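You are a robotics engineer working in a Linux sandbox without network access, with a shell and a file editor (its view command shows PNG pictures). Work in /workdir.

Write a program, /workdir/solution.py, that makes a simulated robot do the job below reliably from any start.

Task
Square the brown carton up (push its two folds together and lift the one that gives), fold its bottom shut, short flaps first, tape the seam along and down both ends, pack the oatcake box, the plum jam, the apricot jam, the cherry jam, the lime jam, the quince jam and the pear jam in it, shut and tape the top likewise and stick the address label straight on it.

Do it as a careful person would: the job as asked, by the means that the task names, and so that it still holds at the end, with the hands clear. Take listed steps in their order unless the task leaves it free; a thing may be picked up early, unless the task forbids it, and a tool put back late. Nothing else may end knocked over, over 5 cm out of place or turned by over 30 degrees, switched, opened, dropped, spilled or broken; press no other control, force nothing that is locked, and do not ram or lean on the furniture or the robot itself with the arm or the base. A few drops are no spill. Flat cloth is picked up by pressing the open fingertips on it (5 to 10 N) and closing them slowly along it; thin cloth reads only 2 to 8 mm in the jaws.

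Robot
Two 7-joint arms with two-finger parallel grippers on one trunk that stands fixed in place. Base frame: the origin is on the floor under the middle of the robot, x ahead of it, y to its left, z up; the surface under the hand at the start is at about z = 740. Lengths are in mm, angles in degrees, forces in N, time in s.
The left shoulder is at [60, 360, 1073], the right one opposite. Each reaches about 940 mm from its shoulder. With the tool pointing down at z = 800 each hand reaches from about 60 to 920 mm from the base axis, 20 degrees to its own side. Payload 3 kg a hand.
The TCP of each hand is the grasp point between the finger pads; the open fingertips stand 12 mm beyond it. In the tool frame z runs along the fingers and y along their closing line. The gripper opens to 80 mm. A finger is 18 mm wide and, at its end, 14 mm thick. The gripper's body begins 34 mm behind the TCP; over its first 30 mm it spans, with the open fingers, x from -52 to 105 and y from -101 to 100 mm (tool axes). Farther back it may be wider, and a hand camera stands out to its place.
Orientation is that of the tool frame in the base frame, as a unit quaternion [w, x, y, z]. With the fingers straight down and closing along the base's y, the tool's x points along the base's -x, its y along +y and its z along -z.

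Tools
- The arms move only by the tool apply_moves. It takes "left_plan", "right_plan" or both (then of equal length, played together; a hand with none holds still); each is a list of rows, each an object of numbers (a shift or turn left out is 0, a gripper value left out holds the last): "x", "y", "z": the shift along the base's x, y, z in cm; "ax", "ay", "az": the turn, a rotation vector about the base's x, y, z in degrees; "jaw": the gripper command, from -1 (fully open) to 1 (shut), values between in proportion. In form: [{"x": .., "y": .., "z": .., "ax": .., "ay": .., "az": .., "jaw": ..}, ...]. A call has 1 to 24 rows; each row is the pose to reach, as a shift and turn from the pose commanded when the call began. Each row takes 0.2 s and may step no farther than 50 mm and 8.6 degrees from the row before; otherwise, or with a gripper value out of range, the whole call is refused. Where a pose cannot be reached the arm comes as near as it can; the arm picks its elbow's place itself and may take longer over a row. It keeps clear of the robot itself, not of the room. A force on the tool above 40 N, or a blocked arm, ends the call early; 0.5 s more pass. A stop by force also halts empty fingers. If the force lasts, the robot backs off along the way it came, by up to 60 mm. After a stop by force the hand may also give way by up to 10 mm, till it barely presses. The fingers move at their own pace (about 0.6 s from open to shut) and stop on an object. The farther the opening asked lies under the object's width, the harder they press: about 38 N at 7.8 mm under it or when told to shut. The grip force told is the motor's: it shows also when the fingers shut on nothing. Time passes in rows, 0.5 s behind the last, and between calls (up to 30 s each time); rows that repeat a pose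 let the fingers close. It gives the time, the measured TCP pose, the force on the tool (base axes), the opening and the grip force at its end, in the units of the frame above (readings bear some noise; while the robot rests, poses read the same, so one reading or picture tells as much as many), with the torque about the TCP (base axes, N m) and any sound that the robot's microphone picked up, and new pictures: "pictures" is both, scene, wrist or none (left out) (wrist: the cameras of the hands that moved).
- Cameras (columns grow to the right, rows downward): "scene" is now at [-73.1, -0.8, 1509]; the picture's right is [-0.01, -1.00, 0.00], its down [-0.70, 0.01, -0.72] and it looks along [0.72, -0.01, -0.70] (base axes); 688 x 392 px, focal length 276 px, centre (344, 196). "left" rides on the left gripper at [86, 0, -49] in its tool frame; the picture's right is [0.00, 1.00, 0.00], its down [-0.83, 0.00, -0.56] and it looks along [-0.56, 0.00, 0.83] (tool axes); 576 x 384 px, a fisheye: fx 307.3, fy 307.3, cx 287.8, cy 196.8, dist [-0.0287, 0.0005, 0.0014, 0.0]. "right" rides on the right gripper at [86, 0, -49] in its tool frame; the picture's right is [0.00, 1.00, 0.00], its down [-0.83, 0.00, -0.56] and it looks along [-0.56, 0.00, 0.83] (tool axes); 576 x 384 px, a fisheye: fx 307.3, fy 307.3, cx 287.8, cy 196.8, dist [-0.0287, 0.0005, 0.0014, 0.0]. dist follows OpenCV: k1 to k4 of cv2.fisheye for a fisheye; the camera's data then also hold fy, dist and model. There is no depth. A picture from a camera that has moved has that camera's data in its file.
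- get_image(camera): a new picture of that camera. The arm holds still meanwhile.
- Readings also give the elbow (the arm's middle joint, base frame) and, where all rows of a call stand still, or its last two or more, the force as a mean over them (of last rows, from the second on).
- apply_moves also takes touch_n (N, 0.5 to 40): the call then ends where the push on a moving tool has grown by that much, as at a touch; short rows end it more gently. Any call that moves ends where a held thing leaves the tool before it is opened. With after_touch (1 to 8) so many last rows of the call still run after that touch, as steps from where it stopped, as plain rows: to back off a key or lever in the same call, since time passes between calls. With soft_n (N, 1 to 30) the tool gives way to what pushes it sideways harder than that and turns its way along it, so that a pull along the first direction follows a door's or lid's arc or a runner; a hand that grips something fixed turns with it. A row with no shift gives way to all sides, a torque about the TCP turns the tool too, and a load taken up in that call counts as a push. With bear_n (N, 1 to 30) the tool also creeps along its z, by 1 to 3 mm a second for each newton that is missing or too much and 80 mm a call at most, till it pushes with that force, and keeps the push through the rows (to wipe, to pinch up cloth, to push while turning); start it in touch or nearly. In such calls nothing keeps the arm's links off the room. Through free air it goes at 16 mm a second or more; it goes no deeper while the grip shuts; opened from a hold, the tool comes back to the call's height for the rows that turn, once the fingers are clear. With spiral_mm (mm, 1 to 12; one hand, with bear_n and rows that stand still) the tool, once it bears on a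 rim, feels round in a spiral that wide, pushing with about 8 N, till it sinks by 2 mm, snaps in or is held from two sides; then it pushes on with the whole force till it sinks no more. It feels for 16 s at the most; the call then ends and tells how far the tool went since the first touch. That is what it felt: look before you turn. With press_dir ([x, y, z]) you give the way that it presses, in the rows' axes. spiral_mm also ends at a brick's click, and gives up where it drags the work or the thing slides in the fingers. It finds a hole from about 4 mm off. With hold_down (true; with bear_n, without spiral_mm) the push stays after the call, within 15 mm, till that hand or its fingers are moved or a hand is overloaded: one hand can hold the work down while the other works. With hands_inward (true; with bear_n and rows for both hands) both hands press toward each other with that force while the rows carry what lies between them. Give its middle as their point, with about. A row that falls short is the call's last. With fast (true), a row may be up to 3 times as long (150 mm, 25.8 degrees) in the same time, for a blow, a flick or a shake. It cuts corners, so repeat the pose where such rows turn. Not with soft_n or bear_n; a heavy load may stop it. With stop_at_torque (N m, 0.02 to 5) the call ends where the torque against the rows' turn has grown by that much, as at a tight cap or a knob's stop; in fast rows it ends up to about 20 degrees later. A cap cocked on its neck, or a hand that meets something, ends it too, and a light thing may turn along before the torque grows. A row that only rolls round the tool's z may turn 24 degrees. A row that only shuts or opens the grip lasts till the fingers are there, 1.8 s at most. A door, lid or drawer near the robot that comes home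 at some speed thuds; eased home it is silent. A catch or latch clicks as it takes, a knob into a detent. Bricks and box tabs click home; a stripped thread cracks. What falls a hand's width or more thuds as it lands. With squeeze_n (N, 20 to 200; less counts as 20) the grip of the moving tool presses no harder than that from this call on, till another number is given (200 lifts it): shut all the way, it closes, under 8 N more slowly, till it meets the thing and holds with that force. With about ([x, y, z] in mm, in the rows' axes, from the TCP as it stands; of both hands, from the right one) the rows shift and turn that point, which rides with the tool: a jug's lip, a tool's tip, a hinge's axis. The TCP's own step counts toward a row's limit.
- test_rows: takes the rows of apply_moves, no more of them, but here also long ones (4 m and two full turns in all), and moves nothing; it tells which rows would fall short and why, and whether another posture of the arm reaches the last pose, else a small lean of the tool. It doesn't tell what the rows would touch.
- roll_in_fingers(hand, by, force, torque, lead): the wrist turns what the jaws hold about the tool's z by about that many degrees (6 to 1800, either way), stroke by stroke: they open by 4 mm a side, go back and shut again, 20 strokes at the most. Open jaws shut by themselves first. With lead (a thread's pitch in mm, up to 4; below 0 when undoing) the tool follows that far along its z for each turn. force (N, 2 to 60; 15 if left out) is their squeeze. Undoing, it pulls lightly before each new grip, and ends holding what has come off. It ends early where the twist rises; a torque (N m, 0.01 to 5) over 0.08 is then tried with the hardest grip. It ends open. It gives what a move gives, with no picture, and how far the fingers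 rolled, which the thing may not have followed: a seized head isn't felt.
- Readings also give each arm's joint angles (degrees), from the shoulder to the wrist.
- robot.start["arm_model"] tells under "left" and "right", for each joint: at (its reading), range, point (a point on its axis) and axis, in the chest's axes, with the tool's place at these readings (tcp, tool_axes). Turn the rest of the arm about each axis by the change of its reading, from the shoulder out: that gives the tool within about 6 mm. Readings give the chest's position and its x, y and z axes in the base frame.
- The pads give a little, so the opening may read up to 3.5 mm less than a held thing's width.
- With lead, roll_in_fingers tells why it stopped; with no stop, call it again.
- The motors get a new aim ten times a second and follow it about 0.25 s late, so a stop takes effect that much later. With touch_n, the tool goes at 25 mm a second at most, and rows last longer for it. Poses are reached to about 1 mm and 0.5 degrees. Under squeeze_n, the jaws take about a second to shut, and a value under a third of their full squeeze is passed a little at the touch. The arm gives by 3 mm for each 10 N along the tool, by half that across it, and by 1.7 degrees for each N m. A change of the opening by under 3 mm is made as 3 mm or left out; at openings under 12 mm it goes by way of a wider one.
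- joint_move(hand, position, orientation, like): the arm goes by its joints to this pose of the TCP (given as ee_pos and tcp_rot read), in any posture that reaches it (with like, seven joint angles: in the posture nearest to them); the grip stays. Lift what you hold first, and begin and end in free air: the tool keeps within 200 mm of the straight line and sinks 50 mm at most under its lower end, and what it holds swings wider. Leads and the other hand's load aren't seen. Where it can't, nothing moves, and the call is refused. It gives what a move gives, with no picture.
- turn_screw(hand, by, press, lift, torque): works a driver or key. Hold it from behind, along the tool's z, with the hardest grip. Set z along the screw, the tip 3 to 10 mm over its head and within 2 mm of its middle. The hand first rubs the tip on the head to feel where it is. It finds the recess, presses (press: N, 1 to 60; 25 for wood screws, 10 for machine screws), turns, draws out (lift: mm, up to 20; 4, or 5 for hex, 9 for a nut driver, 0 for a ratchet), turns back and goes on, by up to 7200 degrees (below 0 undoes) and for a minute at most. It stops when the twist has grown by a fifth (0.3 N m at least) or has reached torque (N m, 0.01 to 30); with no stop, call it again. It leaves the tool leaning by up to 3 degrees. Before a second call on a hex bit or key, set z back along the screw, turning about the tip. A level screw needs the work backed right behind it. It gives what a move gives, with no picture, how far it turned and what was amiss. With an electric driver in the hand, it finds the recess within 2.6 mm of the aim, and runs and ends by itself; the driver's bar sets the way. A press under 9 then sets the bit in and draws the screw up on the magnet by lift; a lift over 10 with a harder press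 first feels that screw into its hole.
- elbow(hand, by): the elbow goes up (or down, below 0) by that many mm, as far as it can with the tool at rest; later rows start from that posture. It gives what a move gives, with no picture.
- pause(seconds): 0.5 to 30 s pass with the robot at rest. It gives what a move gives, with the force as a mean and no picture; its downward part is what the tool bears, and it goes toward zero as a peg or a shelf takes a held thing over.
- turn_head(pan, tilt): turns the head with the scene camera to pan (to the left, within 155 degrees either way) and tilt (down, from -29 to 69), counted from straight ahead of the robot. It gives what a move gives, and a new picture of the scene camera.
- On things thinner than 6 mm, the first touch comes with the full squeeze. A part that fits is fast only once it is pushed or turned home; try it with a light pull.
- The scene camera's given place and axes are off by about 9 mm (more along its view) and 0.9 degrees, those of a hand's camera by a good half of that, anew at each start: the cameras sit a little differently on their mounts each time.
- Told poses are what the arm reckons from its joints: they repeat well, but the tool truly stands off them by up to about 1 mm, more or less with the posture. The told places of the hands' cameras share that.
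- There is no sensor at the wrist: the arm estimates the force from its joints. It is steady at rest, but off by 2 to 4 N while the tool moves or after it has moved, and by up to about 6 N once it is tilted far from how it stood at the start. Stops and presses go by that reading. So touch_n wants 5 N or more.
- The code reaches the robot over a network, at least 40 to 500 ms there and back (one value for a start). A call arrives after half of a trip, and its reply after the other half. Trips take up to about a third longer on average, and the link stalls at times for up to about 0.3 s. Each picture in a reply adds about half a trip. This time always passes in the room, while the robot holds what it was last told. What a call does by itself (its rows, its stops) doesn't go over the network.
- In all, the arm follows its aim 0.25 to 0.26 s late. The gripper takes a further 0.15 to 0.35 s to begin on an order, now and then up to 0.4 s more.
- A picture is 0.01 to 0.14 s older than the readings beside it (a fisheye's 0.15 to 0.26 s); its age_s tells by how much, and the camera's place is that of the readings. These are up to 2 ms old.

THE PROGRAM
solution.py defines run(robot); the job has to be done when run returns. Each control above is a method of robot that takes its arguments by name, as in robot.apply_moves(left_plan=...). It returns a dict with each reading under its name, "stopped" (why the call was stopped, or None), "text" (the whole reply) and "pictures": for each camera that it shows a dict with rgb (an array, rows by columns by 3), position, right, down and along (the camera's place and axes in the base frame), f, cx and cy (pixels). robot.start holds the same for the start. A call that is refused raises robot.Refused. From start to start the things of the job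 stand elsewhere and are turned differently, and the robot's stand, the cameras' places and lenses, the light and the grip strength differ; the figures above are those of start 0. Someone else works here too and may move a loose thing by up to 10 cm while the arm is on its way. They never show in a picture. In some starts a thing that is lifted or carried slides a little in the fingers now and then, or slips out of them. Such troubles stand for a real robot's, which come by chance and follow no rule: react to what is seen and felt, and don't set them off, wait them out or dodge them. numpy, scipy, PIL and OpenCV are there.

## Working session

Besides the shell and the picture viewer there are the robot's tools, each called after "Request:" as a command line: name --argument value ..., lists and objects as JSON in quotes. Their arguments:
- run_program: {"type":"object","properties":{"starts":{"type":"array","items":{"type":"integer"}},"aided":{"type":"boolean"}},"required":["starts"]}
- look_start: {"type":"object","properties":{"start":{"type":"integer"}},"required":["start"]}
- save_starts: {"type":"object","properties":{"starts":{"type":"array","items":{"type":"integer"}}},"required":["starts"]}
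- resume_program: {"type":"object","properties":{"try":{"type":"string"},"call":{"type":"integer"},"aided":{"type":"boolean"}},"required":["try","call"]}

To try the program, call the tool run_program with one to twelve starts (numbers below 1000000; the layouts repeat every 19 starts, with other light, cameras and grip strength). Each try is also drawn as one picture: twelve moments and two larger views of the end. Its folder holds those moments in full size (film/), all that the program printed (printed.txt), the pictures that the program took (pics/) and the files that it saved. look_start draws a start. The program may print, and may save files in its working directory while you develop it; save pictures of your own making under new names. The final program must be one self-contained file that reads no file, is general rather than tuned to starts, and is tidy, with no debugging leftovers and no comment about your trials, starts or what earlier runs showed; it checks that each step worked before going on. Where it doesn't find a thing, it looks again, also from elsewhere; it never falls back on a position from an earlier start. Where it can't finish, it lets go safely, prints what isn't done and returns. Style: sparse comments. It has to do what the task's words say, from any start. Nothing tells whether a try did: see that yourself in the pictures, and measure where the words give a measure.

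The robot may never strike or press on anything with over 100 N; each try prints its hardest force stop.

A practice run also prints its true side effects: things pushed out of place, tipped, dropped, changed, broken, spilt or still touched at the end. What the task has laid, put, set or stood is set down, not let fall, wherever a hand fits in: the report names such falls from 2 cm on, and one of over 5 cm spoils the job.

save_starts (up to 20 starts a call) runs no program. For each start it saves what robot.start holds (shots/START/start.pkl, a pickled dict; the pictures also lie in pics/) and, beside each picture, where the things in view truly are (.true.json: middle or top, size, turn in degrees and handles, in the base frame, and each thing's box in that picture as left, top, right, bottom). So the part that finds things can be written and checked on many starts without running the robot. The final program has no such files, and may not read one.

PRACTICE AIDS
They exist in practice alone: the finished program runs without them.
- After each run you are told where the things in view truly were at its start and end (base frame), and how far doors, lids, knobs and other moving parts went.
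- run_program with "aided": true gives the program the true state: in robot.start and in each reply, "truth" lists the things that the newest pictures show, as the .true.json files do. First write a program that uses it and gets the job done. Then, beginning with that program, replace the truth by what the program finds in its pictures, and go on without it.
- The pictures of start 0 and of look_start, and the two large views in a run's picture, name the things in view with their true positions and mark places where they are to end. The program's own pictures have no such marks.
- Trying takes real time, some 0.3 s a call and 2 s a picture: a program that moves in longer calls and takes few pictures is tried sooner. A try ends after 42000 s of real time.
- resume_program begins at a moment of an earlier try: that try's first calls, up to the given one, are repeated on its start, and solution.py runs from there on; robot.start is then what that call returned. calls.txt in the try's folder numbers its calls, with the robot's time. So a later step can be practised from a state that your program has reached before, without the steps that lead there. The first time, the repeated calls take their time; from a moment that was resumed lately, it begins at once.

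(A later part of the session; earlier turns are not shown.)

Request:
run_program --starts '[34,30,19,21,23,29,33,36]' --aided true

```text
start 34: the program ran to its end; ended at 321 s after 156 calls; force stops 0; side effects: parcel left bottom is still touched; parcel back bottom is still touched; parcel right bottom is still touched; parcel front bottom is still touched; picture: runs/084_start34/film.png
truly, at the start (base frame, mm): brown carton middle [695.0, 106.0, 742.0], turned -78.0 degrees; oatcake box middle [783.0, 423.0, 770.0], turned 158.0 degrees; brown carton inside top [652.0, 97.0, 828.0], turned -78.0 degrees; plum jam middle [661.0, 293.0, 772.0], turned 42.0 degrees; apricot jam middle [663.0, 401.0, 772.0], turned 167.0 degrees; cherry jam middle [781.0, 303.0, 772.0], turned -119.0 degrees; lime jam middle [650.0, -226.0, 772.0], turned 106.0 degrees; quince jam middle [674.0, -336.0, 772.0], turned 67.0 degrees; pear jam middle [736.0, -227.0, 772.0], turned -77.0 degrees; address label middle [941.0, 284.0, 815.0], turned -77.0 degrees; brown carton back bottom flap middle [638.0, -79.0, 752.0], turned to 0.0 degrees (shut 90.0, open 0.0); brown carton back wall middle [730.0, -60.0, 752.0], turned to 178.0 degrees (shut 90.0, open 0.0); brown carton back top flap middle [822.0, -41.0, 752.0], turned to 0.0 degrees (shut 90.0, open 0.0); brown carton front bottom flap middle [603.0, 87.0, 742.0], turned to 0.0 degrees (shut 90.0, open 0.0); brown carton left bottom flap middle [600.0, 122.0, 749.0], turned to 0.0 degrees (shut 90.0, open 0.0); brown carton left wall middle [688.0, 140.0, 749.0], turned to 2.0 degrees (shut 90.0, open 0.0)
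truly, at the end (base frame, mm): brown carton middle [594.0, -46.0, 876.0], turned -103.0 degrees; oatcake box middle [783.0, 423.0, 770.0], turned 158.0 degrees; brown carton inside top [679.0, -66.0, 921.0], turned -103.0 degrees; plum jam middle [687.0, 514.0, 772.0], turned 43.0 degrees; apricot jam middle [663.0, 401.0, 772.0], turned 167.0 degrees; cherry jam middle [735.0, 324.0, 772.0], turned -119.0 degrees; lime jam middle [636.0, -456.0, 772.0], turned 75.0 degrees; quince jam middle [782.0, -457.0, 772.0], turned 66.0 degrees; pear jam middle [710.0, -481.0, 772.0], turned -77.0 degrees; address label middle [941.0, 284.0, 815.0], turned -77.0 degrees; brown carton right bottom flap middle [660.0, -139.0, 924.0], turned to 88.8 degrees (shut 90.0, open 0.0); brown carton left bottom flap middle [699.0, 13.0, 924.0], turned to 89.4 degrees (shut 90.0, open 0.0); brown carton right wall middle [652.0, -182.0, 876.0], turned to 91.7 degrees (shut 90.0, open 0.0); brown carton left wall middle [707.0, 56.0, 876.0], turned to 91.7 degrees (shut 90.0, open 0.0); brown carton front bottom flap middle [628.0, -54.0, 953.0], turned to 52.8 degrees (shut 90.0, open 0.0); brown carton back bottom flap middle [727.0, -72.0, 947.0], turned to 61.9 degrees (shut 90.0, open 0.0)
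truly, parts that move: brown carton back bottom flap turns from 90 (shut) to 0 (open) degrees: 0 at the start, 0 to 61.9 on the way, 61.9 at the end; brown carton back wall turns from 90 (shut) to 0 (open) degrees: 178 at the start, 45 to 178 on the way, 90 at the end; brown carton back top flap turns from 90 (shut) to 0 (open) degrees: 0 at the start, 0 to 0 on the way, 0 at the end; brown carton front bottom flap turns from 90 (shut) to 0 (open) degrees: 0 at the start, 0 to 52.8 on the way, 52.8 at the end; brown carton left bottom flap turns from 90 (shut) to 0 (open) degrees: 0 at the start, 0 to 101.5 on the way, 89.4 at the end; brown carton left wall turns from 90 (shut) to 0 (open) degrees: 2 at the start, 2 to 135 on the way, 91.7 at the end; brown carton left top flap turns from 90 (shut) to 0 (open) degrees: 0 at the start, 0 to 0 on the way, -0 at the end; brown carton front top flap turns from 90 (shut) to 0 (open) degrees: 0 at the start, 0 to 0 on the way, 0 at the end
FAIL 4 shutting the bottom 154 <lambda>:1756>shut:1595>perform:1512>play:237>send:252>check_stop:259 Slipped('a thing slipped out of the fingers')

start 30: the program ran to its end; ended at 508 s after 265 calls; force stops 0; side effects: none; picture: runs/084_start30/film.png
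truly, at the start (base frame, mm): oatcake box middle [666.0, 417.0, 770.0], turned -14.0 degrees; brown carton inside top [665.0, 195.0, 828.0], turned -93.0 degrees; plum jam middle [776.0, 540.0, 772.0], turned 118.0 degrees; apricot jam middle [664.0, 530.0, 772.0], turned -15.0 degrees; cherry jam middle [787.0, 362.0, 772.0], turned 86.0 degrees; lime jam middle [650.0, -210.0, 772.0], turned -99.0 degrees; quince jam middle [644.0, -322.0, 772.0], turned -120.0 degrees; pear jam middle [732.0, -204.0, 772.0], turned -72.0 degrees; address label middle [931.0, 382.0, 815.0], turned -84.0 degrees; brown carton left bottom flap middle [622.0, 232.0, 749.0], turned to 0.0 degrees (shut 90.0, open 0.0); brown carton right bottom flap middle [609.0, -8.0, 745.0], turned to -0.0 degrees (shut 90.0, open 0.0); brown carton back bottom flap middle [607.0, 28.0, 752.0], turned to 0.0 degrees (shut 90.0, open 0.0); brown carton front bottom flap middle [616.0, 197.0, 742.0], turned to 0.0 degrees (shut 90.0, open 0.0); brown carton back wall middle [700.0, 23.0, 752.0], turned to 178.0 degrees (shut 90.0, open 0.0); brown carton left wall middle [711.0, 227.0, 749.0], turned to 2.0 degrees (shut 90.0, open 0.0); brown carton back top flap middle [794.0, 18.0, 752.0], turned to 0.0 degrees (shut 90.0, open 0.0)
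truly, at the end (base frame, mm): brown carton middle [586.0, -30.0, 876.0], turned -97.0 degrees; oatcake box middle [758.0, 457.0, 770.0], turned 0.0 degrees; plum jam middle [776.0, 540.0, 772.0], turned 118.0 degrees; apricot jam middle [664.0, 530.0, 772.0], turned -15.0 degrees; cherry jam middle [639.0, 408.0, 772.0], turned 86.0 degrees; lime jam middle [628.0, -434.0, 772.0], turned 141.0 degrees; quince jam middle [641.0, -299.0, 772.0], turned 180.0 degrees; pear jam middle [759.0, -469.0, 772.0], turned 138.0 degrees; address label middle [931.0, 382.0, 815.0], turned -84.0 degrees; brown carton right wall middle [656.0, -162.0, 876.0], turned to 89.9 degrees (shut 90.0, open 0.0); brown carton right bottom flap middle [661.0, -119.0, 926.0], turned to 86.7 degrees (shut 90.0, open 0.0); brown carton right top flap middle [656.0, -162.0, 787.0], turned to -0.0 degrees (shut 90.0, open 0.0); brown carton back bottom flap middle [729.0, -48.0, 959.0], turned to 43.1 degrees (shut 90.0, open 0.0); blue tape gun middle [946.0, -294.0, 769.0], turned 22.0 degrees; brown carton back wall middle [758.0, -52.0, 876.0], turned to 90.1 degrees (shut 90.0, open 0.0); brown carton back top flap middle [758.0, -52.0, 783.0], turned to 0.2 degrees (shut 90.0, open 0.0)
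truly, parts that move: brown carton left bottom flap turns from 90 (shut) to 0 (open) degrees: 0 at the start, 0 to 101 on the way, 86.7 at the end; brown carton right bottom flap turns from 90 (shut) to 0 (open) degrees: -0 at the start, -0 to 100.5 on the way, 86.7 at the end; brown carton back bottom flap turns from 90 (shut) to 0 (open) degrees: 0 at the start, 0 to 87.6 on the way, 43.1 at the end; brown carton front bottom flap turns from 90 (shut) to 0 (open) degrees: 0 at the start, 0 to 88.1 on the way, 43.2 at the end; brown carton back wall turns from 90 (shut) to 0 (open) degrees: 178 at the start, 45 to 178 on the way, 90.1 at the end; brown carton left wall turns from 90 (shut) to 0 (open) degrees: 2 at the start, 2 to 135 on the way, 89.9 at the end; brown carton back top flap turns from 90 (shut) to 0 (open) degrees: 0 at the start, 0 to 0.2 on the way, 0.2 at the end; brown carton left top flap turns from 90 (shut) to 0 (open) degrees: 0 at the start, 0 to 0 on the way, -0 at the end
FAIL 5 taping the bottom 263 <lambda>:1757>tape:1608>run_tape:1633>handle:1338>get_ready:1621>take_gun:1455>handle:1338><lambda>:1455>drag_gun:1443>pick:1296 Trouble('the tape gun cannot be picked up')

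start 19: the program ran to its end; ended at 653 s after 337 calls; force stops 0; side effects: none; picture: runs/084_start19/film.png
truly, at the start (base frame, mm): oatcake box middle [719.0, 250.0, 770.0], turned 57.0 degrees; brown carton inside top [675.0, 70.0, 828.0], turned -90.0 degrees; plum jam middle [765.0, 368.0, 772.0], turned 77.0 degrees; apricot jam middle [563.0, 234.0, 772.0], turned 22.0 degrees; cherry jam middle [625.0, 432.0, 772.0], turned -41.0 degrees; lime jam middle [599.0, -341.0, 772.0], turned 100.0 degrees; quince jam middle [593.0, -466.0, 772.0], turned -20.0 degrees; pear jam middle [690.0, -287.0, 772.0], turned -75.0 degrees; address label middle [845.0, 295.0, 815.0], turned -90.0 degrees; brown carton back bottom flap middle [626.0, -100.0, 752.0], turned to 0.0 degrees (shut 90.0, open 0.0); brown carton back wall middle [720.0, -100.0, 752.0], turned to 178.0 degrees (shut 90.0, open 0.0); brown carton left bottom flap middle [630.0, 105.0, 749.0], turned to 0.0 degrees (shut 90.0, open 0.0); brown carton front bottom flap middle [626.0, 70.0, 742.0], turned to 0.0 degrees (shut 90.0, open 0.0); brown carton back top flap middle [814.0, -100.0, 752.0], turned to 0.0 degrees (shut 90.0, open 0.0); brown carton left wall middle [720.0, 105.0, 749.0], turned to 2.0 degrees (shut 90.0, open 0.0)
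truly, at the end (base frame, mm): brown carton middle [698.0, -47.0, 792.0], turned -105.0 degrees; oatcake box middle [640.0, -32.0, 774.0], turned -14.0 degrees; brown carton inside top [615.0, -25.0, 748.0], turned -105.0 degrees; plum jam middle [682.0, 42.0, 779.0], turned 106.0 degrees; apricot jam middle [584.0, 344.0, 765.0], turned -145.0 degrees; cherry jam middle [620.0, 441.0, 772.0], turned -38.0 degrees; lime jam middle [717.0, -508.0, 772.0], turned 70.0 degrees; quince jam middle [593.0, -466.0, 772.0], turned -20.0 degrees; pear jam middle [573.0, -388.0, 772.0], turned -75.0 degrees; address label middle [845.0, 295.0, 815.0], turned -90.0 degrees; brown carton right top flap middle [574.0, -178.0, 862.0], turned to -58.1 degrees (shut 90.0, open 0.0); brown carton left top flap middle [654.0, 128.0, 862.0], turned to -57.4 degrees (shut 90.0, open 0.0); brown carton right wall middle [583.0, -143.0, 792.0], turned to 89.9 degrees (shut 90.0, open 0.0); brown carton front top flap middle [712.0, -50.0, 884.0], turned to -18.2 degrees (shut 90.0, open 0.0); brown carton back top flap middle [518.0, 1.0, 884.0], turned to -17.4 degrees (shut 90.0, open 0.0); brown carton left wall middle [645.0, 93.0, 792.0], turned to 89.9 degrees (shut 90.0, open 0.0)
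truly, parts that move: brown carton back bottom flap turns from 90 (shut) to 0 (open) degrees: 0 at the start, 0 to 90 on the way, 90 at the end; brown carton back wall turns from 90 (shut) to 0 (open) degrees: 178 at the start, 45 to 178 on the way, 90.1 at the end; brown carton left bottom flap turns from 90 (shut) to 0 (open) degrees: 0 at the start, 0 to 101.7 on the way, 89.8 at the end; brown carton front bottom flap turns from 90 (shut) to 0 (open) degrees: 0 at the start, 0 to 90.3 on the way, 90.1 at the end; brown carton back top flap turns from 90 (shut) to 0 (open) degrees: 0 at the start, -40.1 to 0.5 on the way, -17.4 at the end; brown carton left wall turns from 90 (shut) to 0 (open) degrees: 2 at the start, 2 to 135 on the way, 89.9 at the end; brown carton left top flap turns from 90 (shut) to 0 (open) degrees: 0 at the start, -111.3 to 0 on the way, -57.4 at the end; brown carton right bottom flap turns from 90 (shut) to 0 (open) degrees: -0 at the start, -0 to 102.3 on the way, 89.8 at the end
FAIL 8 packing 335 pack:1682><genexpr>:1682>handle:1338><lambda>:1682>stow:1687>fetch:1433>pick:1296 Trouble('the apricot jam cannot be picked up')

start 21: the program ran to its end; ended at 1218 s after 531 calls; force stops 0; side effects: none; picture: runs/084_start21/film.png
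truly, at the start (base frame, mm): brown carton middle [720.0, 70.0, 742.0], turned -90.0 degrees; oatcake box middle [702.0, 441.0, 770.0], turned 43.0 degrees; brown carton inside top [675.0, 70.0, 828.0], turned -90.0 degrees; plum jam middle [598.0, 283.0, 772.0], turned 46.0 degrees; apricot jam middle [742.0, 327.0, 772.0], turned -59.0 degrees; cherry jam middle [753.0, 247.0, 772.0], turned 27.0 degrees; lime jam middle [595.0, -256.0, 772.0], turned 14.0 degrees; quince jam middle [587.0, -429.0, 772.0], turned 86.0 degrees; pear jam middle [690.0, -287.0, 772.0], turned -75.0 degrees; address label middle [845.0, 295.0, 815.0], turned -90.0 degrees; brown carton left bottom flap middle [630.0, 105.0, 749.0], turned to 0.0 degrees (shut 90.0, open 0.0); brown carton back bottom flap middle [626.0, -100.0, 752.0], turned to 0.0 degrees (shut 90.0, open 0.0); brown carton back wall middle [720.0, -100.0, 752.0], turned to 178.0 degrees (shut 90.0, open 0.0); brown carton front bottom flap middle [626.0, 70.0, 742.0], turned to 0.0 degrees (shut 90.0, open 0.0); brown carton left wall middle [720.0, 105.0, 749.0], turned to 2.0 degrees (shut 90.0, open 0.0); brown carton back top flap middle [814.0, -100.0, 752.0], turned to 0.0 degrees (shut 90.0, open 0.0)
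truly, at the end (base frame, mm): brown carton middle [704.0, -43.0, 792.0], turned -100.0 degrees; address label middle [663.0, -31.0, 845.0], turned 170.0 degrees; brown carton right top flap middle [605.0, -105.0, 839.0], turned to 89.9 degrees (shut 90.0, open 0.0); brown carton right wall middle [597.0, -148.0, 792.0], turned to 89.9 degrees (shut 90.0, open 0.0); brown carton left top flap middle [632.0, 50.0, 839.0], turned to 89.9 degrees (shut 90.0, open 0.0); brown carton left wall middle [640.0, 92.0, 792.0], turned to 89.9 degrees (shut 90.0, open 0.0); brown carton back top flap middle [575.0, -20.0, 843.0], turned to 90.2 degrees (shut 90.0, open 0.0); brown carton front top flap middle [661.0, -35.0, 843.0], turned to 90.1 degrees (shut 90.0, open 0.0); brown carton back wall middle [533.0, -12.0, 792.0], turned to 90.1 degrees (shut 90.0, open 0.0); blue tape gun middle [824.0, -388.0, 769.0], turned 8.0 degrees; label feeder middle [871.0, 295.0, 777.0], turned -90.0 degrees
truly, parts that move: brown carton left bottom flap turns from 90 (shut) to 0 (open) degrees: 0 at the start, 0 to 102.4 on the way, 89.7 at the end; brown carton back bottom flap turns from 90 (shut) to 0 (open) degrees: 0 at the start, 0 to 90.2 on the way, 90 at the end; brown carton back wall turns from 90 (shut) to 0 (open) degrees: 178 at the start, 45 to 178 on the way, 90.1 at the end; brown carton front bottom flap turns from 90 (shut) to 0 (open) degrees: 0 at the start, 0 to 90.3 on the way, 90 at the end; brown carton left wall turns from 90 (shut) to 0 (open) degrees: 2 at the start, 2 to 135 on the way, 89.9 at the end; brown carton back top flap turns from 90 (shut) to 0 (open) degrees: 0 at the start, -39.8 to 90.3 on the way, 90.2 at the end; brown carton left top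 flap turns from 90 (shut) to 0 (open) degrees: 0 at the start, -111.2 to 101.8 on the way, 89.9 at the end; brown carton right bottom flap turns from 90 (shut) to 0 (open) degrees: -0 at the start, -0 to 100.7 on the way, 89.8 at the end
done 531 1598

start 23: the program ran to its end; ended at 1192 s after 504 calls; force stops 0; side effects: none; picture: runs/084_start23/film.png
truly, at the start (base frame, mm): oatcake box middle [758.0, 281.0, 770.0], turned -168.0 degrees; brown carton inside top [675.0, 120.0, 828.0], turned -90.0 degrees; plum jam middle [640.0, 406.0, 772.0], turned 178.0 degrees; apricot jam middle [551.0, 381.0, 772.0], turned 174.0 degrees; cherry jam middle [608.0, 544.0, 772.0], turned 68.0 degrees; lime jam middle [584.0, -194.0, 772.0], turned 36.0 degrees; quince jam middle [609.0, -327.0, 772.0], turned -90.0 degrees; pear jam middle [786.0, -193.0, 772.0], turned -55.0 degrees; address label middle [825.0, 399.0, 815.0], turned -84.0 degrees; brown carton back bottom flap middle [626.0, -50.0, 752.0], turned to 0.0 degrees (shut 90.0, open 0.0); brown carton back wall middle [720.0, -50.0, 752.0], turned to 178.0 degrees (shut 90.0, open 0.0); brown carton back top flap middle [814.0, -50.0, 752.0], turned to 0.0 degrees (shut 90.0, open 0.0); brown carton front bottom flap middle [626.0, 120.0, 742.0], turned to 0.0 degrees (shut 90.0, open 0.0); brown carton left bottom flap middle [630.0, 155.0, 749.0], turned to 0.0 degrees (shut 90.0, open 0.0); brown carton left wall middle [720.0, 155.0, 749.0], turned to 2.0 degrees (shut 90.0, open 0.0)
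truly, at the end (base frame, mm): brown carton middle [707.0, -45.0, 792.0], turned -100.0 degrees; address label middle [668.0, -36.0, 845.0], turned 171.0 degrees; brown carton right top flap middle [608.0, -107.0, 839.0], turned to 89.7 degrees (shut 90.0, open 0.0); brown carton right wall middle [600.0, -149.0, 792.0], turned to 89.9 degrees (shut 90.0, open 0.0); brown carton back top flap middle [579.0, -22.0, 843.0], turned to 90.0 degrees (shut 90.0, open 0.0); brown carton front top flap middle [665.0, -37.0, 843.0], turned to 90.0 degrees (shut 90.0, open 0.0); brown carton left wall middle [643.0, 91.0, 792.0], turned to 89.9 degrees (shut 90.0, open 0.0); brown carton left top flap middle [635.0, 48.0, 839.0], turned to 89.7 degrees (shut 90.0, open 0.0); brown carton back wall middle [536.0, -14.0, 792.0], turned to 90.1 degrees (shut 90.0, open 0.0); label feeder middle [851.0, 402.0, 777.0], turned -84.0 degrees; blue tape gun middle [844.0, -353.0, 769.0], turned 15.0 degrees
truly, parts that move: brown carton back bottom flap turns from 90 (shut) to 0 (open) degrees: 0 at the start, 0 to 90.1 on the way, 90 at the end; brown carton back wall turns from 90 (shut) to 0 (open) degrees: 178 at the start, 45 to 178 on the way, 90.1 at the end; brown carton back top flap turns from 90 (shut) to 0 (open) degrees: 0 at the start, -39.8 to 90.1 on the way, 90 at the end; brown carton front bottom flap turns from 90 (shut) to 0 (open) degrees: 0 at the start, 0 to 90.3 on the way, 90 at the end; brown carton left bottom flap turns from 90 (shut) to 0 (open) degrees: 0 at the start, 0 to 101.6 on the way, 89.7 at the end; brown carton left wall turns from 90 (shut) to 0 (open) degrees: 2 at the start, 2 to 135 on the way, 89.9 at the end; brown carton left top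 flap turns from 90 (shut) to 0 (open) degrees: 0 at the start, -111.4 to 101.7 on the way, 89.7 at the end; brown carton right bottom flap turns from 90 (shut) to 0 (open) degrees: -0 at the start, -0 to 100.8 on the way, 89.7 at the end
done 504 1582

start 29: the program ran to its end; ended at 1177 s after 499 calls; force stops 0; side effects: none; picture: runs/084_start29/film.png
truly, at the start (base frame, mm): brown carton middle [720.0, 70.0, 742.0], turned -90.0 degrees; oatcake box middle [591.0, 286.0, 770.0], turned -71.0 degrees; brown carton inside top [675.0, 70.0, 828.0], turned -90.0 degrees; plum jam middle [817.0, 415.0, 772.0], turned -59.0 degrees; apricot jam middle [722.0, 248.0, 772.0], turned -165.0 degrees; cherry jam middle [639.0, 424.0, 772.0], turned -73.0 degrees; lime jam middle [567.0, -307.0, 772.0], turned -147.0 degrees; quince jam middle [597.0, -423.0, 772.0], turned -159.0 degrees; pear jam middle [690.0, -287.0, 772.0], turned -75.0 degrees; address label middle [845.0, 295.0, 815.0], turned -90.0 degrees; brown carton back bottom flap middle [626.0, -100.0, 752.0], turned to 0.0 degrees (shut 90.0, open 0.0); brown carton left bottom flap middle [630.0, 105.0, 749.0], turned to 0.0 degrees (shut 90.0, open 0.0); brown carton back wall middle [720.0, -100.0, 752.0], turned to 178.0 degrees (shut 90.0, open 0.0); brown carton left wall middle [720.0, 105.0, 749.0], turned to 2.0 degrees (shut 90.0, open 0.0); brown carton front bottom flap middle [626.0, 70.0, 742.0], turned to 0.0 degrees (shut 90.0, open 0.0); label feeder middle [871.0, 295.0, 777.0], turned -90.0 degrees
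truly, at the end (base frame, mm): brown carton middle [704.0, -41.0, 792.0], turned -100.0 degrees; address label middle [661.0, -34.0, 845.0], turned 169.0 degrees; brown carton right top flap middle [605.0, -103.0, 839.0], turned to 89.9 degrees (shut 90.0, open 0.0); brown carton right wall middle [597.0, -146.0, 792.0], turned to 89.9 degrees (shut 90.0, open 0.0); brown carton left top flap middle [633.0, 51.0, 839.0], turned to 89.9 degrees (shut 90.0, open 0.0); brown carton left wall middle [640.0, 94.0, 792.0], turned to 89.9 degrees (shut 90.0, open 0.0); brown carton back top flap middle [576.0, -18.0, 843.0], turned to 90.2 degrees (shut 90.0, open 0.0); brown carton front top flap middle [662.0, -34.0, 843.0], turned to 90.2 degrees (shut 90.0, open 0.0); brown carton back wall middle [533.0, -11.0, 792.0], turned to 90.1 degrees (shut 90.0, open 0.0); blue tape gun middle [836.0, -370.0, 769.0], turned 10.0 degrees; label feeder middle [871.0, 295.0, 777.0], turned -90.0 degrees
truly, parts that move: brown carton back bottom flap turns from 90 (shut) to 0 (open) degrees: 0 at the start, 0 to 90.3 on the way, 90 at the end; brown carton left bottom flap turns from 90 (shut) to 0 (open) degrees: 0 at the start, 0 to 101.7 on the way, 89.7 at the end; brown carton back wall turns from 90 (shut) to 0 (open) degrees: 178 at the start, 45 to 178 on the way, 90.1 at the end; brown carton left wall turns from 90 (shut) to 0 (open) degrees: 2 at the start, 2 to 135 on the way, 89.9 at the end; brown carton front bottom flap turns from 90 (shut) to 0 (open) degrees: 0 at the start, 0 to 90.3 on the way, 90 at the end; brown carton right bottom flap turns from 90 (shut) to 0 (open) degrees: -0 at the start, -0 to 101.3 on the way, 89.8 at the end; brown carton left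 top flap turns from 90 (shut) to 0 (open) degrees: 0 at the start, -111.4 to 101.6 on the way, 89.9 at the end; brown carton right wall turns from 90 (shut) to 0 (open) degrees: 2 at the start, 2 to 135 on the way, 89.9 at the end
done 499 1547

start 33: the program ran to its end; ended at 1269 s after 508 calls; force stops 0; side effects: none; picture: runs/084_start33/film.png
truly, at the start (base frame, mm): oatcake box middle [723.0, 429.0, 770.0], turned -12.0 degrees; brown carton inside top [643.0, 123.0, 828.0], turned -92.0 degrees; plum jam middle [598.0, 420.0, 772.0], turned 108.0 degrees; apricot jam middle [601.0, 527.0, 772.0], turned -135.0 degrees; cherry jam middle [663.0, 308.0, 772.0], turned -134.0 degrees; lime jam middle [613.0, -224.0, 772.0], turned 7.0 degrees; quince jam middle [582.0, -361.0, 772.0], turned -105.0 degrees; pear jam middle [702.0, -201.0, 772.0], turned -88.0 degrees; address label middle [865.0, 325.0, 815.0], turned -95.0 degrees; brown carton back bottom flap middle [587.0, -44.0, 752.0], turned to 0.0 degrees (shut 90.0, open 0.0); brown carton back wall middle [680.0, -48.0, 752.0], turned to 178.0 degrees (shut 90.0, open 0.0); brown carton left bottom flap middle [599.0, 160.0, 749.0], turned to 0.0 degrees (shut 90.0, open 0.0); brown carton front bottom flap middle [594.0, 125.0, 742.0], turned to 0.0 degrees (shut 90.0, open 0.0); brown carton back top flap middle [774.0, -52.0, 752.0], turned to 0.0 degrees (shut 90.0, open 0.0); brown carton left wall middle [689.0, 156.0, 749.0], turned to 2.0 degrees (shut 90.0, open 0.0); blue tape gun middle [856.0, -295.0, 769.0], turned 4.0 degrees
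truly, at the end (base frame, mm): brown carton middle [711.0, -44.0, 792.0], turned -100.0 degrees; address label middle [669.0, -31.0, 845.0], turned 170.0 degrees; brown carton right top flap middle [612.0, -107.0, 839.0], turned to 89.7 degrees (shut 90.0, open 0.0); brown carton right wall middle [604.0, -150.0, 792.0], turned to 89.9 degrees (shut 90.0, open 0.0); brown carton back top flap middle [582.0, -22.0, 843.0], turned to 90.0 degrees (shut 90.0, open 0.0); brown carton front top flap middle [668.0, -37.0, 843.0], turned to 90.0 degrees (shut 90.0, open 0.0); brown carton back wall middle [540.0, -15.0, 792.0], turned to 90.1 degrees (shut 90.0, open 0.0); brown carton left wall middle [646.0, 90.0, 792.0], turned to 89.9 degrees (shut 90.0, open 0.0); brown carton left top flap middle [639.0, 48.0, 839.0], turned to 89.7 degrees (shut 90.0, open 0.0); blue tape gun middle [853.0, -294.0, 769.0], turned 4.0 degrees; label feeder middle [891.0, 322.0, 777.0], turned -95.0 degrees
truly, parts that move: brown carton back bottom flap turns from 90 (shut) to 0 (open) degrees: 0 at the start, 0 to 90.3 on the way, 90.1 at the end; brown carton back wall turns from 90 (shut) to 0 (open) degrees: 178 at the start, 45 to 178 on the way, 90.1 at the end; brown carton left bottom flap turns from 90 (shut) to 0 (open) degrees: 0 at the start, 0 to 101.8 on the way, 89.7 at the end; brown carton front bottom flap turns from 90 (shut) to 0 (open) degrees: 0 at the start, 0 to 90.3 on the way, 90 at the end; brown carton back top flap turns from 90 (shut) to 0 (open) degrees: 0 at the start, -39.8 to 90.1 on the way, 90 at the end; brown carton left wall turns from 90 (shut) to 0 (open) degrees: 2 at the start, 2 to 135 on the way, 89.9 at the end; brown carton right bottom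 flap turns from 90 (shut) to 0 (open) degrees: -0 at the start, -0 to 100.8 on the way, 89.8 at the end; brown carton left top flap turns from 90 (shut) to 0 (open) degrees: 0 at the start, -111.6 to 101.8 on the way, 89.7 at the end
done 508 1661

start 36: the program ran to its end; ended at 1451 s after 562 calls; force stops 1, the hardest at 45 N; side effects: none; picture: runs/084_start36/film.png
truly, at the start (base frame, mm): brown carton middle [673.0, 122.0, 742.0], turned -85.0 degrees; oatcake box middle [713.0, 482.0, 770.0], turned 71.0 degrees; brown carton inside top [629.0, 118.0, 828.0], turned -85.0 degrees; plum jam middle [614.0, 305.0, 772.0], turned -117.0 degrees; apricot jam middle [632.0, 418.0, 772.0], turned -79.0 degrees; cherry jam middle [704.0, 311.0, 772.0], turned 168.0 degrees; lime jam middle [598.0, -223.0, 772.0], turned 133.0 degrees; quince jam middle [613.0, -435.0, 772.0], turned -84.0 degrees; pear jam middle [715.0, -196.0, 772.0], turned -101.0 degrees; address label middle [908.0, 235.0, 815.0], turned -86.0 degrees; brown carton left bottom flap middle [581.0, 149.0, 749.0], turned to 0.0 degrees (shut 90.0, open 0.0); brown carton left wall middle [670.0, 157.0, 749.0], turned to 2.0 degrees (shut 90.0, open 0.0); brown carton front bottom flap middle [580.0, 114.0, 742.0], turned to 0.0 degrees (shut 90.0, open 0.0); brown carton left top flap middle [760.0, 165.0, 749.0], turned to 0.0 degrees (shut 90.0, open 0.0); brown carton back bottom flap middle [595.0, -55.0, 752.0], turned to 0.0 degrees (shut 90.0, open 0.0); brown carton back wall middle [688.0, -47.0, 752.0], turned to 178.0 degrees (shut 90.0, open 0.0)
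truly, at the end (base frame, mm): brown carton middle [709.0, -44.0, 792.0], turned -100.0 degrees; address label middle [672.0, -37.0, 845.0], turned 171.0 degrees; brown carton right top flap middle [609.0, -106.0, 839.0], turned to 89.9 degrees (shut 90.0, open 0.0); brown carton right wall middle [601.0, -149.0, 792.0], turned to 89.9 degrees (shut 90.0, open 0.0); brown carton back top flap middle [580.0, -21.0, 843.0], turned to 90.2 degrees (shut 90.0, open 0.0); brown carton front top flap middle [666.0, -37.0, 843.0], turned to 90.2 degrees (shut 90.0, open 0.0); brown carton left wall middle [644.0, 91.0, 792.0], turned to 89.9 degrees (shut 90.0, open 0.0); brown carton back wall middle [537.0, -14.0, 792.0], turned to 90.1 degrees (shut 90.0, open 0.0); brown carton left top flap middle [637.0, 48.0, 839.0], turned to 89.9 degrees (shut 90.0, open 0.0); blue tape gun middle [834.0, -360.0, 769.0], turned 28.0 degrees
truly, parts that move: brown carton left bottom flap turns from 90 (shut) to 0 (open) degrees: 0 at the start, 0 to 101.9 on the way, 89.7 at the end; brown carton left wall turns from 90 (shut) to 0 (open) degrees: 2 at the start, 2 to 134.8 on the way, 89.9 at the end; brown carton front bottom flap turns from 90 (shut) to 0 (open) degrees: 0 at the start, 0 to 90.3 on the way, 90 at the end; brown carton left top flap turns from 90 (shut) to 0 (open) degrees: 0 at the start, -111.3 to 102.5 on the way, 89.9 at the end; brown carton back bottom flap turns from 90 (shut) to 0 (open) degrees: 0 at the start, 0 to 90.3 on the way, 90 at the end; brown carton back wall turns from 90 (shut) to 0 (open) degrees: 178 at the start, 45.2 to 178 on the way, 90.1 at the end; brown carton back top flap turns from 90 (shut) to 0 (open) degrees: 0 at the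 start, -39.9 to 90.3 on the way, 90.2 at the end; brown carton right bottom flap turns from 90 (shut) to 0 (open) degrees: -0 at the start, -0 to 101 on the way, 89.7 at the end
done 562 1929
```

```bash
cd /workdir; python3 dev/lg.py 084_start34 144 154 | cut -c1-330; echo; python3 dev/lg.py 084_start30 215 263 | cut -c1-260
```

```text
144 apply shut:1598>perform:1512>play:237 l[712 113 1062]F[-1 2 1]w80 r[652 -240 1061]F[0 2 -1]w80 
145 apply inspect:1234>travel:746>play:237 l[714 185 1122]F[0 1 0]w80 r[630 -309 1120]F[0 1 -3]w80 
146 pause shut:1586>inspect:1235>look:1161 l[714 185 1122]F[0 1 0]w80 r[630 -309 1121]F[0 1 -3]w80 
147 get_i shut:1586>inspect:1235>look:1162  
148 get_i shut:1586>inspect:1235>look:1162  
148 CARTON bottom 2 guess (672.1, -60.7, -9.7) [50, 50, 0, 0] got (671.9, -61.9, -9.8) [48, 50, 0, 0] 0.73 true (672.0, -61.5, -10.4) [50, 52, 0, 0] [89.3]
149 apply begin:1500>travel:746>play:237 l[668 152 1120]F[1 -1 1]w80 r[682 -273 1119]F[1 1 0]w80 
150 apply begin:1500>travel:746>play:237 l[625 122 1119]F[-1 1 5]w80 r[719 -248 1118]F[0 -1 -2]w80 
151 apply shut:1595>perform:1512>play:237 l[624 117 981]F[1 1 1]w80 r[720 -243 980]F[0 -1 -2]w80 
152 apply shut:1595>perform:1512>play:237 l[613 52 942]F[-3 -2 12]w80 r[732 -177 944]F[1 1 13]w80 
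153 apply shut:1595>perform:1512>play:237 l[643 47 960]F[-7 7 27]w49 r[704 -173 960]F[8 -1 24]w50 
154 apply shut:1595>perform:1512>play:237 l[650 46 948]F[-5 2 13]w19 r[699 -173 949]F[3 -3 8]w18 row 18 (left hand): the held thing left the tool
154 FAIL <lambda>:1756>shut:1595>perform:1512>play:237>send:252>check_stop:259 Slipped('a thing slipped out of the fingers')

215 apply let_go:1314>grip:267>play:237 l[704 206 1098]F[-1 1 -1]w80 r[759 -466 800]F[0 0 2]w63 
216 apply let_go:1317>shift:263>play:237 l[704 206 1098]F[0 1 -1]w80 r[759 -467 830]F[-1 1 1]w63 
217 apply let_go:1318>shift:263>play:237 l[704 206 1098]F[-1 0 -1]w80 r[758 -466 893]F[1 0 1]w63 
218 apply look_over:1351>travel:746>play:237 l[620 395 1050]F[1 -2 0]w80 r[620 -224 1050]F[1 1 1]w80 
219 pause make_room:1425>look_over:1352>look:1161 l[619 395 1050]F[1 -1 0]w80 r[620 -224 1050]F[1 1 1]w80 
220 get_i make_room:1425>look_over:1352>look:1162  
221 get_i make_room:1425>look_over:1352>look:1162  
222 apply pick:1275>travel:746>play:237 l[620 395 1050]F[2 0 0]w80 r[838 -356 814]F[1 2 0]w56 
223 apply pick:1276>glide:753>play:237 l[620 395 1050]F[1 -1 0]w80 r[838 -356 860]F[0 2 -1]w56 
224 pause drag_gun:1443>pick:1277>look:1161 l[620 395 1050]F[2 -1 0]w80 r[838 -356 860]F[0 2 0]w56 
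225 get_i drag_gun:1443>pick:1277>look:1162  
225 REFIND tape gun False moved 0.0 err [-0.3 -0.5  0.1]
226 apply look_for:1224>travel:746>play:237 l[619 395 1050]F[2 0 0]w80 r[760 -326 960]F[0 1 0]w80 
227 pause pick:1278>look_for:1225>look:1161 l[620 395 1050]F[2 0 0]w80 r[760 -326 960]F[0 1 0]w80 
228 get_i pick:1278>look_for:1225>look:1162  
228 refind tape gun True moved 0.3 err [ 0.  -0.5  0. ]
229 apply pick:1275>travel:746>play:237 l[620 395 1050]F[0 -2 1]w80 r[838 -356 814]F[0 2 0]w56 
230 apply pick:1276>glide:753>play:237 l[620 395 1050]F[0 -2 2]w80 r[838 -356 860]F[0 2 0]w56 
231 pause drag_gun:1443>pick:1277>look:1161 l[620 395 1050]F[-1 -2 2]w80 r[838 -356 860]F[0 2 1]w56 
232 get_i drag_gun:1443>pick:1277>look:1162  
232 REFIND tape gun False moved 0.0 err [ 0.  -0.5  0. ]
233 apply look_for:1224>travel:746>play:237 l[620 395 1050]F[0 -2 1]w80 r[760 -326 960]F[0 2 1]w80 
234 pause pick:1278>look_for:1225>look:1161 l[620 395 1050]F[0 -2 1]w80 r[760 -326 960]F[-1 2 1]w80 
235 get_i pick:1278>look_for:1225>look:1162  
235 refind tape gun True moved 0.1 err [-0.1 -0.4  0.1]
236 apply pick:1275>travel:746>play:237 l[620 395 1050]F[1 -1 0]w80 r[839 -356 814]F[0 3 0]w56 
237 apply pick:1276>glide:753>play:237 l[620 395 1050]F[0 -1 -1]w80 r[839 -355 859]F[1 2 2]w56 
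238 pause drag_gun:1443>pick:1277>look:1161 l[620 395 1050]F[0 -1 0]w80 r[839 -356 860]F[0 2 3]w56 
239 get_i drag_gun:1443>pick:1277>look:1162  
239 REFIND tape gun False moved 0.0 err [-0.1 -0.4  0.1]
240 apply look_for:1224>travel:746>play:237 l[619 395 1050]F[0 -1 0]w80 r[760 -326 960]F[0 0 1]w80 
241 pause pick:1278>look_for:1225>look:1161 l[620 395 1050]F[0 -1 0]w80 r[760 -326 960]F[0 0 1]w80 
242 get_i pick:1278>look_for:1225>look:1162  
242 refind tape gun True moved 0.1 err [-0.1 -0.4  0. ]
243 apply pick:1275>travel:746>play:237 l[619 395 1050]F[0 -1 0]w80 r[839 -355 815]F[-1 2 0]w56 
244 apply pick:1276>glide:753>play:237 l[620 395 1050]F[1 -1 0]w80 r[838 -356 860]F[1 1 0]w56 
245 pause drag_gun:1443>pick:1277>look:1161 l[620 395 1050]F[1 -1 0]w80 r[838 -356 860]F[1 1 0]w56 
246 get_i drag_gun:1443>pick:1277>look:1162  
246 REFIND tape gun False moved 0.0 err [-0.1 -0.4  0. ]
247 apply look_for:1224>travel:746>play:237 l[619 395 1050]F[0 -1 0]w80 r[760 -326 961]F[0 3 0]w80 
248 pause pick:1278>look_for:1225>look:1161 l[620 395 1050]F[0 -1 0]w80 r[760 -326 961]F[0 3 0]w80 
249 get_i pick:1278>look_for:1225>look:1162  
249 refind tape gun True moved 0.2 err [ 0.  -0.3  0. ]
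250 apply pick:1275>travel:746>play:237 l[620 395 1050]F[1 -1 0]w80 r[838 -356 815]F[0 1 0]w56 
251 apply pick:1276>glide:753>play:237 l[620 395 1050]F[0 -1 0]w80 r[839 -356 860]F[0 2 0]w56 
252 pause drag_gun:1443>pick:1277>look:1161 l[620 395 1050]F[0 -1 0]w80 r[839 -356 860]F[0 2 1]w56 
253 get_i drag_gun:1443>pick:1277>look:1162  
253 REFIND tape gun False moved 0.0 err [ 0.  -0.3  0. ]
254 apply look_for:1224>travel:746>play:237 l[619 395 1050]F[0 -2 0]w80 r[760 -326 961]F[0 2 2]w80 
255 pause pick:1278>look_for:1225>look:1161 l[620 395 1050]F[1 -2 0]w80 r[760 -326 960]F[0 2 2]w80 
256 get_i pick:1278>look_for:1225>look:1162  
256 refind tape gun True moved 0.2 err [-0.1 -0.5 -0. ]
257 apply pick:1275>travel:746>play:237 l[620 395 1050]F[0 -1 0]w80 r[839 -356 815]F[-1 1 0]w56 
258 apply pick:1276>glide:753>play:237 l[620 395 1050]F[0 -1 0]w80 r[838 -356 860]F[0 1 1]w56 
259 pause drag_gun:1443>pick:1277>look:1161 l[620 395 1050]F[0 -1 0]w80 r[838 -356 860]F[0 1 1]w56 
260 get_i drag_gun:1443>pick:1277>look:1162  
260 REFIND tape gun False moved 0.0 err [-0.1 -0.5 -0. ]
261 apply look_for:1224>travel:746>play:237 l[619 395 1050]F[0 0 -1]w80 r[760 -326 961]F[-1 2 0]w80 
262 pause pick:1278>look_for:1225>look:1161 l[620 395 1050]F[0 0 -1]w80 r[760 -326 961]F[-1 2 0]w80 
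263 get_i pick:1278>look_for:1225>look:1162  
263 refind tape gun True moved 0.2 err [-0.1 -0.3  0. ]
263 FAIL <lambda>:1757>tape:1608>run_tape:1633>handle:1338>get_ready:1621>take_gun:1455>handle:1338><lambda>:1455>drag_gun:1443>pick:1296 Trouble('the tape gun cannot be picked up')
```

```bash
cd /workdir; python3 dev/lg.py 084_start19 296 335 | cut -c1-260; echo; python3 dev/lg.py 084_start36 | grep -v 'refind\|CARTON' | cut -c1-260; cat /tmp/mc1.out | cut -c1-250 | grep -v '\] $'
```

```text
296 get_i handle:1346>look_for:1225>look:1162  
296 REFIND apricot jam False moved 0.0 err [-86.8  44.1   0. ]
297 apply look_for:1224>travel:746>play:237 l[570 358 1040]F[2 1 -1]w80 r[572 -271 1034]F[2 -2 -2]w80 
298 pause handle:1346>look_for:1225>look:1161 l[570 358 1040]F[2 0 -1]w80 r[572 -271 1034]F[2 -2 -2]w80 
299 get_i handle:1346>look_for:1225>look:1162  
299 REFIND apricot jam True moved 107.4 err [11.1  0.   0. ]
300 apply pick:1275>travel:746>play:237 l[575 338 846]F[2 2 0]w80 r[572 -271 1034]F[2 0 -3]w80 
301 pause fetch:1433>pick:1277>look:1161 l[575 338 846]F[1 2 -1]w80 r[572 -271 1034]F[2 0 -3]w80 
302 get_i fetch:1433>pick:1277>look:1162  
302 REFIND apricot jam False moved 0.0 err [11.1  0.   0. ]
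303 apply look_for:1224>travel:746>play:237 l[525 338 960]F[2 1 -1]w80 r[572 -271 1034]F[3 0 -2]w80 
304 pause pick:1278>look_for:1225>look:1161 l[525 338 960]F[2 2 -1]w80 r[572 -271 1034]F[3 0 -2]w80 
305 get_i pick:1278>look_for:1225>look:1162  
305 REFIND apricot jam True moved 9.3 err [17.1 -7.1  0. ]
306 apply pick:1275>travel:746>play:237 l[566 340 845]F[2 1 0]w80 r[572 -271 1034]F[4 -1 -1]w80 
307 pause fetch:1433>pick:1277>look:1161 l[566 340 846]F[2 1 0]w80 r[572 -271 1034]F[4 -1 -1]w80 
308 get_i fetch:1433>pick:1277>look:1162  
308 REFIND apricot jam False moved 0.0 err [17.1 -7.1  0. ]
309 apply look_for:1224>travel:746>play:237 l[516 340 960]F[1 1 0]w80 r[572 -271 1034]F[2 -1 -2]w80 
310 pause pick:1278>look_for:1225>look:1161 l[516 340 960]F[1 1 0]w80 r[572 -271 1034]F[2 -1 -2]w80 
311 get_i pick:1278>look_for:1225>look:1162  
311 REFIND apricot jam True moved 2.5 err [19.2 -8.5  0. ]
312 apply pick:1275>travel:746>play:237 l[564 340 846]F[2 2 0]w80 r[572 -271 1034]F[2 -2 -1]w80 
313 pause fetch:1433>pick:1277>look:1161 l[563 340 846]F[2 2 0]w80 r[572 -272 1034]F[2 -2 -2]w80 
314 get_i fetch:1433>pick:1277>look:1162  
314 REFIND apricot jam False moved 0.0 err [19.2 -8.5  0. ]
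315 apply look_for:1224>travel:746>play:237 l[513 340 960]F[2 1 0]w80 r[572 -271 1034]F[3 -1 -1]w80 
316 pause pick:1278>look_for:1225>look:1161 l[514 340 960]F[1 1 0]w80 r[572 -271 1034]F[3 -1 -1]w80 
317 get_i pick:1278>look_for:1225>look:1162  
317 REFIND apricot jam True moved 1.1 err [18.1 -8.2  0. ]
318 apply pick:1275>travel:746>play:237 l[564 340 845]F[2 3 0]w80 r[572 -271 1034]F[2 -2 -1]w80 
319 pause fetch:1433>pick:1277>look:1161 l[564 340 845]F[2 2 1]w80 r[572 -271 1034]F[2 -2 -1]w80 
320 get_i fetch:1433>pick:1277>look:1162  
320 REFIND apricot jam False moved 0.0 err [18.1 -8.2  0. ]
321 apply look_for:1224>travel:746>play:237 l[514 340 960]F[1 1 -2]w80 r[572 -271 1034]F[3 -3 -2]w80 
322 pause pick:1278>look_for:1225>look:1161 l[514 340 959]F[1 2 -2]w80 r[572 -271 1034]F[3 -2 -2]w80 
323 get_i pick:1278>look_for:1225>look:1162  
323 REFIND apricot jam True moved 0.1 err [18.2 -8.3  0. ]
324 apply pick:1275>travel:746>play:237 l[564 340 846]F[2 1 0]w80 r[572 -271 1034]F[3 -2 -2]w80 
325 pause fetch:1433>pick:1277>look:1161 l[564 340 846]F[1 1 0]w80 r[572 -271 1034]F[3 -2 -2]w80 
326 get_i fetch:1433>pick:1277>look:1162  
326 REFIND apricot jam False moved 0.0 err [18.2 -8.3  0. ]
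327 apply look_for:1224>travel:746>play:237 l[515 340 960]F[1 2 -1]w80 r[572 -271 1034]F[2 -2 -2]w80 
328 pause pick:1278>look_for:1225>look:1161 l[515 340 960]F[0 2 -1]w80 r[572 -271 1034]F[1 -2 -2]w80 
329 get_i pick:1278>look_for:1225>look:1162  
329 REFIND apricot jam True moved 0.1 err [18.2 -8.4  0. ]
330 apply pick:1275>travel:746>play:237 l[565 340 845]F[1 2 1]w80 r[572 -271 1034]F[1 -1 -2]w80 
331 pause fetch:1433>pick:1277>look:1161 l[565 340 845]F[1 2 1]w80 r[572 -271 1034]F[1 -1 -2]w80 
332 get_i fetch:1433>pick:1277>look:1162  
332 REFIND apricot jam False moved 0.0 err [18.2 -8.4  0. ]
333 apply look_for:1224>travel:746>play:237 l[514 340 960]F[3 2 -1]w80 r[572 -271 1034]F[1 -1 -2]w80 
334 pause pick:1278>look_for:1225>look:1161 l[514 340 960]F[3 1 -1]w80 r[572 -271 1034]F[1 -1 -2]w80 
335 get_i pick:1278>look_for:1225>look:1162  
335 REFIND apricot jam True moved 0.2 err [18.2 -8.2  0. ]
335 FAIL pack:1682><genexpr>:1682>handle:1338><lambda>:1682>stow:1687>fetch:1433>pick:1296 Trouble('the apricot jam cannot be picked up')

0 STEP 0 looking round wall 0
20 THINGS [('oatca', 712, 481, 71), ('label', 907, 235, 4), ('tape ', 802, -397, 27), ('flat ', 682, 36, 6), ('plum ', 613, 305, 0), ('quinc', 614, -436, 0), ('lime ', 599, -223, 0), ('cherr', 703, 311, 0), ('apric', 631, 418, 0), ('pear ', 716, -196, 0)] tabl
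20 STEP 1 making room wall 43
73 STEP 2 squaring the carton wall 162
97 STEP 3 standing it bottom up wall 238
109 STEP 4 shutting the bottom wall 281
150 STEP 5 taping the bottom wall 405
256 STEP 6 turning it over wall 900
270 STEP 7 spreading the top flaps wall 954
291 STEP 8 packing wall 1004
405 STEP 9 shutting the top wall 1302
423 shut:1595>perform:1512>play:237 row 18 (left hand): passed its limit at 45 N 
454 STEP 10 taping the top wall 1483
509 tape:1608>run_tape:1655>mind_elbow:767 left hand out of reach, approached as far as the arm can: row 1
523 STEP 11 sticking the label on wall 1823
558 STEP 12 drawing the hands back wall 1923
562 REFIND label False moved 0.0 err [-304.8  192.4  -76.7]
5 L6: t=1056 jm=7 moved=6 [quince jam 556 -448 547 -514 -11] links -13 trunk right tape:504>run_tape:529>get_ready:520>travel:143
7 L8: t=1103 jm=10 moved=7 [pear jam 691 -188 714 -240 10] near plum jam 2 left pack:578>stow:583>fetch:333>stand_aside:309>pick:182
10 L11: t=892 jm=10 moved=9 [apricot jam 665 530 652 501 21] FAIL packing pack:578><genexpr>:578>handle:234><lambda>:578>stow:583>fetch:335 the pear jam is out of reach
11 L12: t=95 jm=2 moved=3 [plum jam 901 145 963 143 12] FAIL making room <lambda>:649>make_room:319 the plum jam is out of reach
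15 L16: t=108 jm=2 moved=2 [cherry jam 909 162 957 111 -16] FAIL making room <lambda>:649>make_room:319 the cherry jam is out of reach
30 L13: t=1111 jm=12 moved=7 [] near label 2 left make_room:318>stand_aside:309>pick:182
    near label 3 left make_room:318>stand_aside:309>pick:188
43 L8: t=1130 jm=13 moved=7 [lime jam 598 -368 687 -366 15] near plum jam 3 left pack:578>stow:583>fetch:333>stand_aside:309>pick:182
44 L9: t=1084 jm=8 moved=6 [] links -24 trunk left shut:488>perform:408
    links -15 trunk right tape:504>run_tape:529>get_ready:520>travel:143
61 L8: t=123 jm=3 moved=4 [] FAIL squaring the carton square:416>open_out:431>begin:396 no safe way for the arm
      right plan -10 from [ 555.4 -224.2 1050. ] q [ 113.3   22.8 -103.2  126.    25.3   62.    -2.5] entry [ 520. -290. 1060.] room 137 n=50 best 74 [-22.4 -15.3  29.6 135.    8.8  58.7   1.8] ((74, 'trunk'), 0, 0) of 2 miss 0
      left plan 56 from [ 566.   395.7 1050. ] q [-14.8  -5.6  10.5 128.3   1.2  57.2  -6. ] entry [720.6 312.2 866.1] room 54 n=128 best 113 [ 42.1  43.9 -41.9  99.4  26.3  49.4 -99.5] ((113, 'apricot jam4'), 13, 0) of 30 miss 0
      right plan -3 from [ 555.4 -224.2 1050. ] q [ 113.3   22.8 -103.2  126.    25.3   62.    -2.5] entry [ 718.4 -143.4  866. ] room 101 n=95 best 90 [ 14.6  39.2   4.3  92.5  -3.6  48.5 -69.4] ((90, 'trunk'), 28, 0) of 41 miss 0
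65 L12: t=132 jm=2 moved=3 [plum jam 902 145 953 192 -14] FAIL making room <lambda>:649>make_room:319 the plum jam is out of reach
79 L8: t=1128 jm=11 moved=7 [] near plum jam 3 left pack:578>stow:583>fetch:333>stand_aside:309>pick:182
82 L11: t=903 jm=13 moved=9 [plum jam 774 539 827 572 21] FAIL packing pack:578><genexpr>:578>handle:234><lambda>:578>stow:583>fetch:335 the pear jam is out of reach
84 L13: t=1124 jm=16 moved=7 [pear jam 757 -167 814 -173 -4] near label 2 left make_room:318>stand_aside:309>pick:182
    near label 3 left make_room:318>stand_aside:309>pick:188
91 L1: t=1049 jm=6 moved=6 [pear jam 691 -285 709 -325 0] near oatcake box 3 left make_room:318>stand_aside:309>pick:182
103 L14: t=1054 jm=11 moved=6 [pear jam 701 -201 755 -242 37] links -15 trunk left tape:504>run_tape:544
    links -18 trunk left tape:504>run_tape:545
    links -36 trunk left tape:504>run_tape:546
    links -31 trunk left tape:504>run_tape:550
```

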